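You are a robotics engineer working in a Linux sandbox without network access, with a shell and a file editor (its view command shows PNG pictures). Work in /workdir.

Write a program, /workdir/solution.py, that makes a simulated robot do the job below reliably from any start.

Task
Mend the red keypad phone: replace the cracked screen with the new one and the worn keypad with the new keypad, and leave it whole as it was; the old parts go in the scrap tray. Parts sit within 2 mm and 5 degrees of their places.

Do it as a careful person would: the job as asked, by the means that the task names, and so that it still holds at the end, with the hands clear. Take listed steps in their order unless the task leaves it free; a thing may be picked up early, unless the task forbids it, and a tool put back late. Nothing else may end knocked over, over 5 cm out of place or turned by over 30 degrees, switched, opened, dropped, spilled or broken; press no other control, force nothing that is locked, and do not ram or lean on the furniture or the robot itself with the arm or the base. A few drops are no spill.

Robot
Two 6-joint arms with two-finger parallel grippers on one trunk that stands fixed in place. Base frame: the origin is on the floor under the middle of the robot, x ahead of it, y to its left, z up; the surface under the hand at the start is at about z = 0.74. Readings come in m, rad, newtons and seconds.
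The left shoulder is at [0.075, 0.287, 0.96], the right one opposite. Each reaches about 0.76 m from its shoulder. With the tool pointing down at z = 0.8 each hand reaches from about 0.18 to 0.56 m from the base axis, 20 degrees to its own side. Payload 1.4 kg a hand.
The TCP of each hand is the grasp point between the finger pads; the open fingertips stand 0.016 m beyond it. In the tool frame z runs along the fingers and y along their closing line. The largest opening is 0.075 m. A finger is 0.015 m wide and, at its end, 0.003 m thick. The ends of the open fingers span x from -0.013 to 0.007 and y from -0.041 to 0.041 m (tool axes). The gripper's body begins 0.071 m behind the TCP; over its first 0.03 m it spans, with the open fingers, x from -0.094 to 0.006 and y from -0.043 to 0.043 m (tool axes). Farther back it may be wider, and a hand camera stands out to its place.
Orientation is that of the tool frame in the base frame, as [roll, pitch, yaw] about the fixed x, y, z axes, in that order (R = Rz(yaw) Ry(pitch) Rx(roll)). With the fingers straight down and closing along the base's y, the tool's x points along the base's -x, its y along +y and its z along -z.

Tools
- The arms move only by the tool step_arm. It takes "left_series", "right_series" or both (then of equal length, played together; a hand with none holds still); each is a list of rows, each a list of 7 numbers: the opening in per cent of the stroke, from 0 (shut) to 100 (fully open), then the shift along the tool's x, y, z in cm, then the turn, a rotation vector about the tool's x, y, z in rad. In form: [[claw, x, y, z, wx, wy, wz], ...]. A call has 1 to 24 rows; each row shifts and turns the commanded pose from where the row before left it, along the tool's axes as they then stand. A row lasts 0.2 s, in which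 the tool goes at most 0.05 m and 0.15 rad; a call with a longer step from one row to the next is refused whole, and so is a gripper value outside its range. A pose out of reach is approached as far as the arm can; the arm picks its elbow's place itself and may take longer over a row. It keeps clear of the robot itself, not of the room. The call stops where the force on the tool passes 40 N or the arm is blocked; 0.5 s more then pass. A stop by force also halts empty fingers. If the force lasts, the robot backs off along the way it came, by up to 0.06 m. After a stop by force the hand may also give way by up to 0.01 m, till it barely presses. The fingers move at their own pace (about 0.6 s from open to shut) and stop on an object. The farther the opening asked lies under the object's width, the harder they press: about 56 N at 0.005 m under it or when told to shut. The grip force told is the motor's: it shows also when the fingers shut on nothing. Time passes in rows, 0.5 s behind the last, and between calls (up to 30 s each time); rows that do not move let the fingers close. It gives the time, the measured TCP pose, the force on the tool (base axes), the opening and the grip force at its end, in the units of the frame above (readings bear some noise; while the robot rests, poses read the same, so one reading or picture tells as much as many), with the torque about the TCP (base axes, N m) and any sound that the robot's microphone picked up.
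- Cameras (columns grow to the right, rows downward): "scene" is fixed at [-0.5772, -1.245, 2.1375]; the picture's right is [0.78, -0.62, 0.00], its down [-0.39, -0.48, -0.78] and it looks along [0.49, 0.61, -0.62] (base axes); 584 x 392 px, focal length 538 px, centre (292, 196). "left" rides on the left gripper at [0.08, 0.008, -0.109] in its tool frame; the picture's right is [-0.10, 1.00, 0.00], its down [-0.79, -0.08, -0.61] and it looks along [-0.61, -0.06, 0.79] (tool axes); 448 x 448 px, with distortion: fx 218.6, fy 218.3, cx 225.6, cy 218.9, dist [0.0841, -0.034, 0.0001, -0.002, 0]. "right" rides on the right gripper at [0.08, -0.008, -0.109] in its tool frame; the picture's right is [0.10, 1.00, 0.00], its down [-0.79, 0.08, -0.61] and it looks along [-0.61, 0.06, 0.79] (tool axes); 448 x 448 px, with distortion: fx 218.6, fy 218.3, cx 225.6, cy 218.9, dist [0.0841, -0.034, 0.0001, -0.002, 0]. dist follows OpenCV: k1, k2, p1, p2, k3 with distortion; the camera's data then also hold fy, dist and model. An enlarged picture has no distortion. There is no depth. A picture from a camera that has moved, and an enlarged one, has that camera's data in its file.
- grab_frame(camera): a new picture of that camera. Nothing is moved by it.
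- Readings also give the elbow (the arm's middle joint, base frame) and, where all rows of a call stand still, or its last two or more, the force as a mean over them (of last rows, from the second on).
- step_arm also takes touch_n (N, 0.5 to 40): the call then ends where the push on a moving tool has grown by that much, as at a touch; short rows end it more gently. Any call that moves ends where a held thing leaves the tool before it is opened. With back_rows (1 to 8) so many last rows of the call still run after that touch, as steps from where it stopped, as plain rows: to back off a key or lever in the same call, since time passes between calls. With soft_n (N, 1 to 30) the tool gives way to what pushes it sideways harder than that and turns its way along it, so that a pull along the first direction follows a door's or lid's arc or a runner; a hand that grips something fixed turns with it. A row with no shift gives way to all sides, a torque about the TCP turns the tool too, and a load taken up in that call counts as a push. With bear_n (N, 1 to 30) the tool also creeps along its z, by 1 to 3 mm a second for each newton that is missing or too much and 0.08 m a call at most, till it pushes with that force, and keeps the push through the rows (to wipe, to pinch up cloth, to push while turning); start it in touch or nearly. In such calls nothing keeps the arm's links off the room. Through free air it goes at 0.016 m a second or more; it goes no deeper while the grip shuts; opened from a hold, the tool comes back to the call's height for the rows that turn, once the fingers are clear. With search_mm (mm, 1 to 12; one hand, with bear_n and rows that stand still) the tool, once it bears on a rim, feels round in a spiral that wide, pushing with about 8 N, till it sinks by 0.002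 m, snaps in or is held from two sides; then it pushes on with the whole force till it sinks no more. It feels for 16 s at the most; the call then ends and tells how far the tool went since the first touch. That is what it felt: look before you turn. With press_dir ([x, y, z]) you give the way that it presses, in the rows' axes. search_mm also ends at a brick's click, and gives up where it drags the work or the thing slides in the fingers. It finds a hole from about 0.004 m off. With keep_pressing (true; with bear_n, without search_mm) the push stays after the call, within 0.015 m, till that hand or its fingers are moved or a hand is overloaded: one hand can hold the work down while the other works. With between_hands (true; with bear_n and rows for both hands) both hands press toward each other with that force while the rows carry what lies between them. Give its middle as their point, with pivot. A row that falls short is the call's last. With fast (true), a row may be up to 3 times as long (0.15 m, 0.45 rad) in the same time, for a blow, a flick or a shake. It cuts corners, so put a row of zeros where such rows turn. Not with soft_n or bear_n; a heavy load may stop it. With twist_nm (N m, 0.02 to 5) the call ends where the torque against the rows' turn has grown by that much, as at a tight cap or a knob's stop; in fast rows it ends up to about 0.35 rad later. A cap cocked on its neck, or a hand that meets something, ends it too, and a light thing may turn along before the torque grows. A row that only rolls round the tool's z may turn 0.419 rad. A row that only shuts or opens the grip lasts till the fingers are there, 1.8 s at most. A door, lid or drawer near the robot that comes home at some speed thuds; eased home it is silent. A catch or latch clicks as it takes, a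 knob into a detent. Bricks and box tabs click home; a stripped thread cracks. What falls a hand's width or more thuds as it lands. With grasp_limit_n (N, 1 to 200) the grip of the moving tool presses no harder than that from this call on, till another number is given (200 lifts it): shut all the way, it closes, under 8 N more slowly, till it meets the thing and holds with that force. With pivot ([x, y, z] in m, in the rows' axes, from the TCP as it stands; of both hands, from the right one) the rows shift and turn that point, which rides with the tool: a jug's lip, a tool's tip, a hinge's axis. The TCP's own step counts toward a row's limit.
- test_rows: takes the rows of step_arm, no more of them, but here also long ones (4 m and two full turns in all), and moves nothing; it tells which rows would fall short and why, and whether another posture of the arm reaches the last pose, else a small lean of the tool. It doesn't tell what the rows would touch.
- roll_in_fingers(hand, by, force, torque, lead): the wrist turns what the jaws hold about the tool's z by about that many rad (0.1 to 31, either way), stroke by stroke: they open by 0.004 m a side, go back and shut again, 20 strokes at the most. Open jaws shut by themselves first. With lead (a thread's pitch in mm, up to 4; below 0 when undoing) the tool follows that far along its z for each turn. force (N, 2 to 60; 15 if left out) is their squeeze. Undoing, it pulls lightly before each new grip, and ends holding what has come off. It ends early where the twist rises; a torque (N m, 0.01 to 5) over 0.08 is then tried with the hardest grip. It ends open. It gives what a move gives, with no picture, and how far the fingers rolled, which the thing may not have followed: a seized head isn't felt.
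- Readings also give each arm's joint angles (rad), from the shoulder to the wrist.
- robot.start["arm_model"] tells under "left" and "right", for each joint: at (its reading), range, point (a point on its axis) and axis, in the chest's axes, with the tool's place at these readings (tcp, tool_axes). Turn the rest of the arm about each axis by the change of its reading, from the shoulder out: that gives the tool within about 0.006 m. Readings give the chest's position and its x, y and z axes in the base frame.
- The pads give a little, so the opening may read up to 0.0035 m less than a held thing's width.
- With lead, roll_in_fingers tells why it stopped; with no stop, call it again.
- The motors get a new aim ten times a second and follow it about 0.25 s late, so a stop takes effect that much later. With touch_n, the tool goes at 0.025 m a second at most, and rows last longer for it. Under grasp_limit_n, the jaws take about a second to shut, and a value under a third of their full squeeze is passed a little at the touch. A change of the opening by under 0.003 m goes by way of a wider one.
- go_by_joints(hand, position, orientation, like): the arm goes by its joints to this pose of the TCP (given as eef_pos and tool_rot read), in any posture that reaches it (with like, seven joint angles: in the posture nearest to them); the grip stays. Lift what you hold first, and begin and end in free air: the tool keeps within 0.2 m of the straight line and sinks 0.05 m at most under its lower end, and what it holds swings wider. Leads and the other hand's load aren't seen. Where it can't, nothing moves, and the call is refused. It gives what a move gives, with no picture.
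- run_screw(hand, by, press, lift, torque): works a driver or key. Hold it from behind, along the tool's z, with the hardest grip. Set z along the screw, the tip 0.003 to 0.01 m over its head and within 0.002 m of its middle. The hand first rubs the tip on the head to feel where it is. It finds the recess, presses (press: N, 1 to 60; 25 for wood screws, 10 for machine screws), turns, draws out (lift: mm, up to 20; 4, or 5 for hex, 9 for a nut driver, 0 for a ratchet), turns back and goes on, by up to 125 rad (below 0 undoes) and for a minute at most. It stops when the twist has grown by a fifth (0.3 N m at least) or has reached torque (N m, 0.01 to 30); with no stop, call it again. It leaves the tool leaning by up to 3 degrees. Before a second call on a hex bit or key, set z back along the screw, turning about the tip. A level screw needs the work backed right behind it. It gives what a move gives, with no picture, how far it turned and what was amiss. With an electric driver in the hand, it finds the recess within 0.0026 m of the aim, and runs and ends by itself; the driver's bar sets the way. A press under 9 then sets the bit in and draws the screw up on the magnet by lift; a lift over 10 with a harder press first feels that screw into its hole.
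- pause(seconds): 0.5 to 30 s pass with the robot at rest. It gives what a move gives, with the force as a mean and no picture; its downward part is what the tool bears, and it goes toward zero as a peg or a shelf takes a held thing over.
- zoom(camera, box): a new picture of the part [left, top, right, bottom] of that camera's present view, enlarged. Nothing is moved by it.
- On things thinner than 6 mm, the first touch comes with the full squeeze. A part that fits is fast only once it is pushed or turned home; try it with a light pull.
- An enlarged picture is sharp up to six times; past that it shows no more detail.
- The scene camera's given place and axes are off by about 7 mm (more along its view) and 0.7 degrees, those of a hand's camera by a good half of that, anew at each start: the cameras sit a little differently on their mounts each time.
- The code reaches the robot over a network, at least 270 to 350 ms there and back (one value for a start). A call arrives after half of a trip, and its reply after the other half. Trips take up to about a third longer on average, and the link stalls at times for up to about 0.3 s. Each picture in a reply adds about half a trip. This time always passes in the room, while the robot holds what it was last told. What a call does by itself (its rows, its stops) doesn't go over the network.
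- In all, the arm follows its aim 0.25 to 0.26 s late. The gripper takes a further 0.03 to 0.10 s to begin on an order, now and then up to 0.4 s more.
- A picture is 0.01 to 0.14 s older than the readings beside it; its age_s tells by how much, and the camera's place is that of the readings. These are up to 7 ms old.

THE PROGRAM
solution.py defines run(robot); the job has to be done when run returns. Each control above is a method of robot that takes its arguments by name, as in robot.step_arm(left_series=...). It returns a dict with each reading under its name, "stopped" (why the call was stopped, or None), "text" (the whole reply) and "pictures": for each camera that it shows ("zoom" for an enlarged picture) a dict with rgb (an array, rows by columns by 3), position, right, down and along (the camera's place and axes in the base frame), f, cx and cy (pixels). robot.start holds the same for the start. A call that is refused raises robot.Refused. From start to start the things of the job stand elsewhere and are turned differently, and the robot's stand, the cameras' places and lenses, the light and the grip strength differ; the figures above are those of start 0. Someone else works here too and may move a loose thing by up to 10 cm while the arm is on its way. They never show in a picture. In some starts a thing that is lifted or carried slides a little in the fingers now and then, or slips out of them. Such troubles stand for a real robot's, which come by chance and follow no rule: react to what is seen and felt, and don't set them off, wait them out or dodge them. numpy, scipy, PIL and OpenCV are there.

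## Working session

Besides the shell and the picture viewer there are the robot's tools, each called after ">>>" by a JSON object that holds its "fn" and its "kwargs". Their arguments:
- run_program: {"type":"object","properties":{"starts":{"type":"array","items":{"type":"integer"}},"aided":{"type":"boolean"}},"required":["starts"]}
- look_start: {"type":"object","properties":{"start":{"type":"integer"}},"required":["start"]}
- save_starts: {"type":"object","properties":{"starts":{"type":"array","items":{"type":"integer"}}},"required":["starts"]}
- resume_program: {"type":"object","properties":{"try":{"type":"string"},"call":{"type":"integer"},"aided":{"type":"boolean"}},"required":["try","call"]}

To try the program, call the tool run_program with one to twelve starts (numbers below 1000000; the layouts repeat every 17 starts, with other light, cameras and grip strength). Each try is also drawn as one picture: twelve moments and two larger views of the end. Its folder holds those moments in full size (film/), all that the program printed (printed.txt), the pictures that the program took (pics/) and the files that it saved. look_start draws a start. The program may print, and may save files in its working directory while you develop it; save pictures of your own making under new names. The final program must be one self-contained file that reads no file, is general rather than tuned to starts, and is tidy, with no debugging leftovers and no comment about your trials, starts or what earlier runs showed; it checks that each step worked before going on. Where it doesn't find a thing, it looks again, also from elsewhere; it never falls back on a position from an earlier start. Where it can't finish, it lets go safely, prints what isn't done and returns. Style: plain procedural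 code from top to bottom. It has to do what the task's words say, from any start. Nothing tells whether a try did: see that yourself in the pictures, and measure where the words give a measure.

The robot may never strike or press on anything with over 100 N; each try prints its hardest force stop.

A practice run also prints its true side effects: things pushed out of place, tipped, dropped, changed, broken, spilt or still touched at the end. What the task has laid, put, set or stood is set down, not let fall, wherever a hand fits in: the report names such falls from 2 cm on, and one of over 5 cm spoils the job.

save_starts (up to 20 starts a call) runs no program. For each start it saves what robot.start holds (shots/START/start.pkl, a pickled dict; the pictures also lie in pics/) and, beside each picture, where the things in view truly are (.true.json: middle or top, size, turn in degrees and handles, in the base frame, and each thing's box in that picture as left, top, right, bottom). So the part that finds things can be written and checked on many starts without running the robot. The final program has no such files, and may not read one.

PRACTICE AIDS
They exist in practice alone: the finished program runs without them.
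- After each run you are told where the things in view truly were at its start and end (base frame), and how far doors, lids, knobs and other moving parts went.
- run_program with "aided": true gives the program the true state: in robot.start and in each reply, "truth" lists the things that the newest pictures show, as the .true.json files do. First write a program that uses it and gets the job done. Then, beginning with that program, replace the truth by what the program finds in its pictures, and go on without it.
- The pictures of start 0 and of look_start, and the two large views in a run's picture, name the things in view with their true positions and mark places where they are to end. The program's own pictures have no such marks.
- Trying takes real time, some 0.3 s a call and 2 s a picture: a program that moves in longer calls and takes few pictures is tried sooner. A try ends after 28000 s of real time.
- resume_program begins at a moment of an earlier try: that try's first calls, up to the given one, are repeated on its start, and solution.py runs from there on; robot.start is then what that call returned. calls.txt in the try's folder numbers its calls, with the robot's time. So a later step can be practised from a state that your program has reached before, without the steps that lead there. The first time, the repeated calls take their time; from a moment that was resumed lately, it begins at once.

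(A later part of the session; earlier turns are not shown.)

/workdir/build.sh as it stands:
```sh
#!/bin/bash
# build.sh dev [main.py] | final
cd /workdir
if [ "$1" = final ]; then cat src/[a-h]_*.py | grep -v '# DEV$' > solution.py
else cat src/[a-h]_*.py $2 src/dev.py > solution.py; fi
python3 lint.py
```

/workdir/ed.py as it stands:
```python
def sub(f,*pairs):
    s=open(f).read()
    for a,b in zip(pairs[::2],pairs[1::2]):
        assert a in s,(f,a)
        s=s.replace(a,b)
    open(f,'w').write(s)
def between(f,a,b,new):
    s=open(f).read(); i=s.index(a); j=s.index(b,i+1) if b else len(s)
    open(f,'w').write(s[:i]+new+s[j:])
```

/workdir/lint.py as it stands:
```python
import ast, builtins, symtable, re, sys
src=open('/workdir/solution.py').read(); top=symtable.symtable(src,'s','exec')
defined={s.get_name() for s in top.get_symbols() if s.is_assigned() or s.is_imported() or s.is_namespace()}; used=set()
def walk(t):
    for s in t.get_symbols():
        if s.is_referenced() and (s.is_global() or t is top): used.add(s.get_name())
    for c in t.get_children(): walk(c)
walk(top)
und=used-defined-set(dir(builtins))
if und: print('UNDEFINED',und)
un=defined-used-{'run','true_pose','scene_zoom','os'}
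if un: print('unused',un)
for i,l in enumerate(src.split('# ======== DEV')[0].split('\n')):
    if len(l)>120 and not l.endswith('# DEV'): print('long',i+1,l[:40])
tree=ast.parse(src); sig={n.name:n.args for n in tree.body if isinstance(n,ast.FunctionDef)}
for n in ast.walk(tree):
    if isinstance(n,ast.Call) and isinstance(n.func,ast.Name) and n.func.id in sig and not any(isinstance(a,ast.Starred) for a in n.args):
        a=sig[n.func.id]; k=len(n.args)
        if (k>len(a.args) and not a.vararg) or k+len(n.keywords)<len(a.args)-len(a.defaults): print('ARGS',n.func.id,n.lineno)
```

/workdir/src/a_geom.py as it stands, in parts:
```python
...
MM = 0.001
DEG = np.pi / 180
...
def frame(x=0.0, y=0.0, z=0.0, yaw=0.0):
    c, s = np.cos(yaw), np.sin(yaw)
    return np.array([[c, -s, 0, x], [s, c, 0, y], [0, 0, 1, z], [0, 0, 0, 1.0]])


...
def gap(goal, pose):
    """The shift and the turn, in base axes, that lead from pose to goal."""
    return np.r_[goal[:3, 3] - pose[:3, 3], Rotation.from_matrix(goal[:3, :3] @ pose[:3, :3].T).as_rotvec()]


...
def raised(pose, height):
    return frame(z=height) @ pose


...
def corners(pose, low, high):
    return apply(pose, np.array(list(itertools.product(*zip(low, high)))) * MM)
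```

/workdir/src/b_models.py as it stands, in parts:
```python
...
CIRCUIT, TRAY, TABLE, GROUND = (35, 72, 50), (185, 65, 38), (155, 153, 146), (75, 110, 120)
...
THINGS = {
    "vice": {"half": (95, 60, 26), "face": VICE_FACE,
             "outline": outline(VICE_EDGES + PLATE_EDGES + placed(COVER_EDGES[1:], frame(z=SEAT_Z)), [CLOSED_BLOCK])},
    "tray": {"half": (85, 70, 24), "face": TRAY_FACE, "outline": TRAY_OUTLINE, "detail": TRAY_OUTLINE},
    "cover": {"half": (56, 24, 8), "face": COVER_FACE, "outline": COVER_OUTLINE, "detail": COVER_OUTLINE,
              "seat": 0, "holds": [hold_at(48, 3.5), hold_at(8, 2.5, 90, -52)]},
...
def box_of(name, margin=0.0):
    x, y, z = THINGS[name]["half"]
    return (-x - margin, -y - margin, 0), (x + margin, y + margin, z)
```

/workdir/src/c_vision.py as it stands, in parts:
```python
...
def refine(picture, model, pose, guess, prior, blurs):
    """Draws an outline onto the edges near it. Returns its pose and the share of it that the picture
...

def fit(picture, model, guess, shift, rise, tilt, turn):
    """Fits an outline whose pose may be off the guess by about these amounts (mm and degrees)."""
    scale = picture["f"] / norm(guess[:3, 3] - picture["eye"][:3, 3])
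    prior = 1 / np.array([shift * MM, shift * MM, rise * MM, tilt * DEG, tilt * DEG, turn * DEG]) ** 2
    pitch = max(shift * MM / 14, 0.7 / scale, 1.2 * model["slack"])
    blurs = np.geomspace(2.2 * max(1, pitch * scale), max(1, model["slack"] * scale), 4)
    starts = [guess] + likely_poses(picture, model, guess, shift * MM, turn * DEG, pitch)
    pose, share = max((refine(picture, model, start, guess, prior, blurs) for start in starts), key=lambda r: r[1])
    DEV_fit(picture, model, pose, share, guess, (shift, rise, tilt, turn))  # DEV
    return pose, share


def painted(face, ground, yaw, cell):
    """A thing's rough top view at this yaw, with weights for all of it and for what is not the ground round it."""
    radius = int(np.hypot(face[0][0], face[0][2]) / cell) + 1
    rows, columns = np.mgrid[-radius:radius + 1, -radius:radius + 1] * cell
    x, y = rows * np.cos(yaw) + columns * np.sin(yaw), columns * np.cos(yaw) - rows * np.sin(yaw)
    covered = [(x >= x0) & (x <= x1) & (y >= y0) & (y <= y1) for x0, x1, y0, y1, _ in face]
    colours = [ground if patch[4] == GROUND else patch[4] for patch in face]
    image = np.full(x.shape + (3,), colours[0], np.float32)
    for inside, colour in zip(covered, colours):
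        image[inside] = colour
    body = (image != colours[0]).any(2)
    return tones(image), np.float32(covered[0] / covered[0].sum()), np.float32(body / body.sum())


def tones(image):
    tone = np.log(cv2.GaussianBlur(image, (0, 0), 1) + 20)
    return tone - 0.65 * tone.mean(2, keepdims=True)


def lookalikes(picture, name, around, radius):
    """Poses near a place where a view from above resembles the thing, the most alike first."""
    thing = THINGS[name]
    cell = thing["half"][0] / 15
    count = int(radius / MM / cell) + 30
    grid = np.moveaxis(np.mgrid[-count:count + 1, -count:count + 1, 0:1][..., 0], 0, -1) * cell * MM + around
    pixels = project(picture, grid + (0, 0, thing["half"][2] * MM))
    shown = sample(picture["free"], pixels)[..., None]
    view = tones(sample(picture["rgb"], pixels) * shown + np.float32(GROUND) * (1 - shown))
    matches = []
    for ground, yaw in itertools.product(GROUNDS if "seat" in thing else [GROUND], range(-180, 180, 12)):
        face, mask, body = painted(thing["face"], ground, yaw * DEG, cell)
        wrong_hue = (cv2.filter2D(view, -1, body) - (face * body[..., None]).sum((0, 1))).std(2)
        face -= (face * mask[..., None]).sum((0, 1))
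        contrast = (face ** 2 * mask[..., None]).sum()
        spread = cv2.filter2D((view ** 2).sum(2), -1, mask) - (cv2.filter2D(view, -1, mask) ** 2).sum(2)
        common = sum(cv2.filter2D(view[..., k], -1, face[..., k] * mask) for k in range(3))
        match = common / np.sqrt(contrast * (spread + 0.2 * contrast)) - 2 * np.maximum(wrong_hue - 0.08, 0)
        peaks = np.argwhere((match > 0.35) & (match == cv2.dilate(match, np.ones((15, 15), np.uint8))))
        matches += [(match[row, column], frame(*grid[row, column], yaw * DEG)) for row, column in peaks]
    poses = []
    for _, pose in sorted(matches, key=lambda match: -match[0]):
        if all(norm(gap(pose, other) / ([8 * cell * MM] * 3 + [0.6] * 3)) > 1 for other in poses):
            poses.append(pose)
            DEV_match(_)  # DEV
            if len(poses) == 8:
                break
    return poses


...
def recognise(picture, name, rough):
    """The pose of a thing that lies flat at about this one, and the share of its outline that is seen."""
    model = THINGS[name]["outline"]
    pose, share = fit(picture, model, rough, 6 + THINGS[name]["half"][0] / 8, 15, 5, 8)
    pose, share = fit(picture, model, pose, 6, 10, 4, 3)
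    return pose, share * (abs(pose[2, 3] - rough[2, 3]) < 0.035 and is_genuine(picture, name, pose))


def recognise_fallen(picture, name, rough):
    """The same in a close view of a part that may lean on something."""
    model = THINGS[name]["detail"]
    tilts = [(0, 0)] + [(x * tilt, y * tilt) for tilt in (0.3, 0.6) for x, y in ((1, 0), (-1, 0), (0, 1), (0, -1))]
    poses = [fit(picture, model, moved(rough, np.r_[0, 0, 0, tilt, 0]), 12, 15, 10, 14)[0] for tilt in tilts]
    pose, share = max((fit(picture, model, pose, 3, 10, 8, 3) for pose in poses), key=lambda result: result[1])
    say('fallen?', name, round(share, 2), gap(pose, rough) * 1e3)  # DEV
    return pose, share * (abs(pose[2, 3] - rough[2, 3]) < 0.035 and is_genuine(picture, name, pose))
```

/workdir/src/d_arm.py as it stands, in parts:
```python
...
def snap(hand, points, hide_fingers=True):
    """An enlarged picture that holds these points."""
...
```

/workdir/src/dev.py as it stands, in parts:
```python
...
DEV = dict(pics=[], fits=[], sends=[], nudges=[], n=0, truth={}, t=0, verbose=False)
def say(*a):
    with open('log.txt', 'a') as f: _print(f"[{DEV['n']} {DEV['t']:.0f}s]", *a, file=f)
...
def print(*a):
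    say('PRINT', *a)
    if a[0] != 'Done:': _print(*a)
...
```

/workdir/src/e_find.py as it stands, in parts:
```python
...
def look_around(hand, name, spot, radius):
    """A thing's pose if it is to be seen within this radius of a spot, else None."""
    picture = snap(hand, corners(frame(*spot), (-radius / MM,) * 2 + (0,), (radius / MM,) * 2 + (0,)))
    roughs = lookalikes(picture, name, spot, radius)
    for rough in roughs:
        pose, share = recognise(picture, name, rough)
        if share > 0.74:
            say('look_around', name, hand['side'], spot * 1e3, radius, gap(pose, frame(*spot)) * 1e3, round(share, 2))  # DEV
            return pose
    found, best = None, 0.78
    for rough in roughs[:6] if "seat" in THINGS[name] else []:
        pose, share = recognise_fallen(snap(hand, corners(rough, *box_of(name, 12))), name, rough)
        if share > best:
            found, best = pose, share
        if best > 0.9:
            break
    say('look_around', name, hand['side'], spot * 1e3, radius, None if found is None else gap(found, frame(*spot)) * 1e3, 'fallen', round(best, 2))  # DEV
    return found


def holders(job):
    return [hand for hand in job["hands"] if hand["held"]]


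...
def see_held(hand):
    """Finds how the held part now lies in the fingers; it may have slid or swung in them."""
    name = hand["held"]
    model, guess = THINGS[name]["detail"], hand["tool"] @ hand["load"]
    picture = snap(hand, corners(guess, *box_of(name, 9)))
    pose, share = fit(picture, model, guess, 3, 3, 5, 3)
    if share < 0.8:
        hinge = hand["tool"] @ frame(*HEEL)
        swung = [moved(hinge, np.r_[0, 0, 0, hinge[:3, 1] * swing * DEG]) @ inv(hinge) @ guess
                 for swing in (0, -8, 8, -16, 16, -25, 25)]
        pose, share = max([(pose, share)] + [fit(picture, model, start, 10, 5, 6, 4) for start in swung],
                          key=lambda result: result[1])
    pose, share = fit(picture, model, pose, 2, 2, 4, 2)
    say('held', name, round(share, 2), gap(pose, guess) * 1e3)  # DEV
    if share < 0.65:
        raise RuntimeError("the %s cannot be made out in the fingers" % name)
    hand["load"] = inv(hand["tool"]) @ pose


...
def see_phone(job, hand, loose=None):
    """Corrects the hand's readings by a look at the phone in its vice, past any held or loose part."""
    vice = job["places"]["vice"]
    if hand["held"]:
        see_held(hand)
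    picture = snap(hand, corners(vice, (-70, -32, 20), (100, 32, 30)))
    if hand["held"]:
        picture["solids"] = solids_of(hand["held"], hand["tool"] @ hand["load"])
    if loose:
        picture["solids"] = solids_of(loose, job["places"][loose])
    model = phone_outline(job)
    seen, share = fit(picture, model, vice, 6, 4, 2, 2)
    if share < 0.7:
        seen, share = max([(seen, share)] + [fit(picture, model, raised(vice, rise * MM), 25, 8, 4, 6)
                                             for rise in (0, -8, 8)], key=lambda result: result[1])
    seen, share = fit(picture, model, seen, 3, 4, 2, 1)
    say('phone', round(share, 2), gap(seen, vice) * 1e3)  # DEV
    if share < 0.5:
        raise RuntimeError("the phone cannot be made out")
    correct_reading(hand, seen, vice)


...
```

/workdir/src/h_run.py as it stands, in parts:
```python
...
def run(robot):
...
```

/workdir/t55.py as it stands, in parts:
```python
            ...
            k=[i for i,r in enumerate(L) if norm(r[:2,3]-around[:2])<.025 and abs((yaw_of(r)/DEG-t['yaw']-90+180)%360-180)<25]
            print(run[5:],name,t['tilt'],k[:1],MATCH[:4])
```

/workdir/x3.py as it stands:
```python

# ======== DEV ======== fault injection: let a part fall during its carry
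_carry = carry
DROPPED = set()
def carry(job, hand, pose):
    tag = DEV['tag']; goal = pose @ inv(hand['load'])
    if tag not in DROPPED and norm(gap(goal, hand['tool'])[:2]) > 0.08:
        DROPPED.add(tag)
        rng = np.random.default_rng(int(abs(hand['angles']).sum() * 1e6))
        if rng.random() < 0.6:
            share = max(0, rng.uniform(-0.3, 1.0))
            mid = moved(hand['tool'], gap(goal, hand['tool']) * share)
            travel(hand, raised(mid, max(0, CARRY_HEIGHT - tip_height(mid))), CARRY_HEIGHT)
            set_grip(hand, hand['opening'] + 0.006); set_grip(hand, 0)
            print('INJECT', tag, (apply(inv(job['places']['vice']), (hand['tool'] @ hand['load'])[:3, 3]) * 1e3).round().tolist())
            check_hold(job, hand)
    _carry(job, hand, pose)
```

```bash
cd /workdir && cat > e1.py <<'E'
from ed import *
c='src/c_vision.py'
between(c,'def painted','def lookalikes','''def painted(face, ground, yaw, cell):
    """A thing's rough top view at this yaw, with its mask."""
    radius = int(np.hypot(face[0][0], face[0][2]) / cell) + 1
    rows, columns = np.mgrid[-radius:radius + 1, -radius:radius + 1] * cell
    x, y = rows * np.cos(yaw) + columns * np.sin(yaw), columns * np.cos(yaw) - rows * np.sin(yaw)
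    covered = [(x >= x0) & (x <= x1) & (y >= y0) & (y <= y1) for x0, x1, y0, y1, _ in face]
    colours = [ground if patch[4] == GROUND else patch[4] for patch in face]
    image = np.full(x.shape + (3,), colours[0], np.float32)
    for inside, colour in zip(covered, colours):
        image[inside] = colour
    return tones(image, face), np.float32(covered[0] / covered[0].sum())


def tones(image, face):
    """An image's colours with brightness played down, and as a fourth channel how unlike a thing's own hue they are."""
    tone, own = np.log(cv2.GaussianBlur(image, (0, 0), 1) + 20), np.log(np.float32(face[1][4]) + 20)
    unlike = np.minimum((tone - own).std(2) / (0.14 + 0.5 * own.std()), 1)
    return np.dstack([tone - 0.65 * tone.mean(2, keepdims=True), W4 * unlike ** 2])


W4 = 1.3
''')
sub(c,'''        face, mask, body = painted(thing["face"], ground, yaw * DEG, cell)
        wrong_hue = (cv2.filter2D(view, -1, body) - (face * body[..., None]).sum((0, 1))).std(2)
''','''        face, mask = painted(thing["face"], ground, yaw * DEG, cell)
''',' - 2 * np.maximum(wrong_hue - 0.08, 0)','','(1 - shown))','(1 - shown), thing["face"])','for k in range(3))\n        match','for k in range(4))\n        match')
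E
python3 e1.py && python3 t55.py
```

```text
vice rank max 9.0 match 0.0 0.652 t 0.2
new screen rank max 2.0 match 0.634 0.759 t 3.8
tray rank max 0.0 match 0.742 0.775 t 0.3
cover rank max 0.0 match 0.656 0.656 t 0.9
new keypad rank max 0.0 match 0.679 0.7164999999999999 t 4.0
020_start51 cover 0 [0] [0.701, 0.49, 0.462, 0.405]
020_start52 worn keypad 0 [1] [0.861, 0.861, 0.597, 0.597]
020_start52 new screen 9 [0] [0.72, 0.675, 0.645, 0.643]
020_start52 new keypad 0 [0] [0.605, 0.589, 0.585, 0.567]
020_start53 cover 36 [0] [0.551, 0.445, 0.387, 0.384]
020_start58 worn keypad 12 [1] [0.806, 0.806, 0.65, 0.645]
020_start58 cracked screen 178 [0] [0.665, 0.638, 0.616, 0.596]
020_start60 cover 36 [0] [0.514, 0.404, 0.392, 0.362]
020_start62 cover 0 [0] [0.694, 0.488, 0.453, 0.392]
022_start52 cover 18 [0] [0.621, 0.471, 0.435, 0.411]
022_start52 worn keypad 180 [0] [0.883, 0.87, 0.689, 0.689]
022_start53 cover 21 [0] [0.567, 0.441, 0.398, 0.387]
022_start58 worn keypad 0 [0] [0.749, 0.748, 0.68, 0.679]
022_start58 cracked screen 3 [0] [0.847, 0.636, 0.609, 0.599]
022_start58 new screen 0 [0] [0.667, 0.655, 0.635, 0.628]
022_start60 cover 0 [0] [0.664, 0.535, 0.413, 0.391]
022_start60 worn keypad 5 [] [0.721, 0.72, 0.697, 0.697]
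022_start60 cracked screen 4 [0] [0.81, 0.727, 0.656, 0.646]
022_start62 cracked screen 0 [0] [0.785, 0.678, 0.653, 0.619]
022_start62 new screen 0 [0] [0.744, 0.61, 0.598, 0.589]
022_start62 new keypad 0 [0] [0.745, 0.654, 0.644, 0.618]
022_start62 cover 0 [0] [0.657, 0.501, 0.44, 0.436]
```

```bash
cd /workdir && cat > e1.py <<'E'
from ed import *
c='src/c_vision.py'
sub(c,'W4 = 1.3\n','','W4 * unlike','min(10 * own.std(), 1.3) * unlike',
"""An image's colours with brightness played down, and as a fourth channel how unlike a thing's own hue they are.""","""Colours with brightness played down, and as a fourth channel how unlike a thing's hue they are, if it has one.""")
between('src/e_find.py','    for rough in roughs:','def holders','''    pose, share = best([recognise(picture, name, rough) for rough in roughs])
    if share < 0.8 and "seat" in THINGS[name]:
        pose, share = None, 0
        for rough in roughs[:6]:
            if share < 0.9:
                close_view = snap(hand, corners(rough, *box_of(name, 12)))
                pose, share = best([(pose, share), recognise_fallen(close_view, name, rough)])
    say('look_around', name, hand['side'], spot * 1e3, round(radius, 3), None if share < 0.72 else gap(pose, frame(*spot)) * 1e3, round(share, 2))  # DEV
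    return pose if share > (0.78 if "seat" in THINGS[name] else 0.72) else None


''')
sub(c,'def fit(picture','''def best(fits):
    return max(fits, key=lambda pose_and_share: pose_and_share[1], default=(None, 0))


def fit(picture''','max((refine(picture, model, start, guess, prior, blurs) for start in starts), key=lambda r: r[1])','best(refine(picture, model, start, guess, prior, blurs) for start in starts)',
'max((fit(picture, model, pose, 3, 10, 8, 3) for pose in poses), key=lambda result: result[1])','best(fit(picture, model, pose, 3, 10, 8, 3) for pose in poses)')
sub('src/e_find.py','''max([(pose, share)] + [fit(picture, model, start, 10, 5, 6, 4) for start in swung],
                          key=lambda result: result[1])''','''best([(pose, share)] + [fit(picture, model, start, 10, 5, 6, 4) for start in swung])''',
'''max([(seen, share)] + [fit(picture, model, raised(vice, rise * MM), 25, 8, 4, 6)
                                             for rise in (0, -8, 8)], key=lambda result: result[1])''','''best([(seen, share)] + [fit(picture, model, raised(vice, rise * MM), 25, 8, 4, 6)
                                              for rise in (0, -8, 8)])''')
sub('t55.py',"print(run[5:],name,t['tilt'],k[:1],MATCH[:4])","if k[:1] not in([0],[1]): print(run[5:],name,t['tilt'],k[:1],MATCH[:4],[(gap(r,frame(*around))[[0,1,5]]*1e3).round() for r in L[:4]])")
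E
python3 e1.py && python3 t55.py && ./build.sh dev x3.py
```

```text
vice rank max 1.0 match 0.561 0.758 t 0.4
new screen rank max 0.0 match 0.599 0.7855000000000001 t 5.4
tray rank max 0.0 match 0.742 0.775 t 0.5
cover rank max 0.0 match 0.656 0.656 t 1.3
new keypad rank max 0.0 match 0.712 0.731 t 6.4
022_start60 worn keypad 5 [] [0.721, 0.72, 0.697, 0.697] [array([198.,  47.,   0.]), array([  198.,    47., -3142.]), array([  198.,   -90., -1466.]), array([ 198.,  -90., 1676.])]
```

```bash
cd /workdir && ls runs | tail -3 && grep -c INJECT solution.py && python3 lint.py; sed -n '/^def painted/,/^def is_genuine/p' src/c_vision.py; sed -n '/^def look_around/,/^def holders/p' src/e_find.py
```

```text
022_start60
022_start62
023_start0
1
def painted(face, ground, yaw, cell):
    """A thing's rough top view at this yaw, with its mask."""
    radius = int(np.hypot(face[0][0], face[0][2]) / cell) + 1
    rows, columns = np.mgrid[-radius:radius + 1, -radius:radius + 1] * cell
    x, y = rows * np.cos(yaw) + columns * np.sin(yaw), columns * np.cos(yaw) - rows * np.sin(yaw)
    covered = [(x >= x0) & (x <= x1) & (y >= y0) & (y <= y1) for x0, x1, y0, y1, _ in face]
    colours = [ground if patch[4] == GROUND else patch[4] for patch in face]
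    image = np.full(x.shape + (3,), colours[0], np.float32)
    for inside, colour in zip(covered, colours):
        image[inside] = colour
    return tones(image, face), np.float32(covered[0] / covered[0].sum())


def tones(image, face):
    """Colours with brightness played down, and as a fourth channel how unlike a thing's hue they are, if it has one."""
    tone, own = np.log(cv2.GaussianBlur(image, (0, 0), 1) + 20), np.log(np.float32(face[1][4]) + 20)
    unlike = np.minimum((tone - own).std(2) / (0.14 + 0.5 * own.std()), 1)
    return np.dstack([tone - 0.65 * tone.mean(2, keepdims=True), min(10 * own.std(), 1.3) * unlike ** 2])


def lookalikes(picture, name, around, radius):
    """Poses near a place where a view from above resembles the thing, the most alike first."""
    thing = THINGS[name]
    cell = thing["half"][0] / 15
    count = int(radius / MM / cell) + 30
    grid = np.moveaxis(np.mgrid[-count:count + 1, -count:count + 1, 0:1][..., 0], 0, -1) * cell * MM + around
    pixels = project(picture, grid + (0, 0, thing["half"][2] * MM))
    shown = sample(picture["free"], pixels)[..., None]
    view = tones(sample(picture["rgb"], pixels) * shown + np.float32(GROUND) * (1 - shown), thing["face"])
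    matches = []
    for ground, yaw in itertools.product(GROUNDS if "seat" in thing else [GROUND], range(-180, 180, 12)):
        face, mask = painted(thing["face"], ground, yaw * DEG, cell)
        face -= (face * mask[..., None]).sum((0, 1))
        contrast = (face ** 2 * mask[..., None]).sum()
        spread = cv2.filter2D((view ** 2).sum(2), -1, mask) - (cv2.filter2D(view, -1, mask) ** 2).sum(2)
        common = sum(cv2.filter2D(view[..., k], -1, face[..., k] * mask) for k in range(4))
        match = common / np.sqrt(contrast * (spread + 0.2 * contrast))
        peaks = np.argwhere((match > 0.35) & (match == cv2.dilate(match, np.ones((15, 15), np.uint8))))
        matches += [(match[row, column], frame(*grid[row, column], yaw * DEG)) for row, column in peaks]
    poses = []
    for _, pose in sorted(matches, key=lambda match: -match[0]):
        if all(norm(gap(pose, other) / ([8 * cell * MM] * 3 + [0.6] * 3)) > 1 for other in poses):
            poses.append(pose)
            DEV_match(_)  # DEV
            if len(poses) == 8:
                break
    return poses


def is_genuine(picture, name, pose):
def look_around(hand, name, spot, radius):
    """A thing's pose if it is to be seen within this radius of a spot, else None."""
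    picture = snap(hand, corners(frame(*spot), (-radius / MM,) * 2 + (0,), (radius / MM,) * 2 + (0,)))
    roughs = lookalikes(picture, name, spot, radius)
    pose, share = best([recognise(picture, name, rough) for rough in roughs])
    if share < 0.8 and "seat" in THINGS[name]:
        pose, share = None, 0
        for rough in roughs[:6]:
            if share < 0.9:
                close_view = snap(hand, corners(rough, *box_of(name, 12)))
                pose, share = best([(pose, share), recognise_fallen(close_view, name, rough)])
    say('look_around', name, hand['side'], spot * 1e3, round(radius, 3), None if share < 0.72 else gap(pose, frame(*spot)) * 1e3, round(share, 2))  # DEV
    return pose if share > (0.78 if "seat" in THINGS[name] else 0.72) else None


def holders(job):
```

```bash
cd /workdir && cat build.sh && wc -l src/* x3.py
```

```text
#!/bin/bash
# build.sh dev [main.py] | final
cd /workdir
if [ "$1" = final ]; then cat src/[a-h]_*.py | grep -v '# DEV$' > solution.py
else cat src/[a-h]_*.py $2 src/dev.py > solution.py; fi
python3 lint.py
   65 src/a_geom.py
  148 src/b_models.py
  216 src/c_vision.py
  267 src/d_arm.py
   63 src/dev.py
  197 src/e_find.py
  171 src/f_handle.py
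  153 src/g_steps.py
   66 src/h_run.py
   17 x3.py
 1363 total
```

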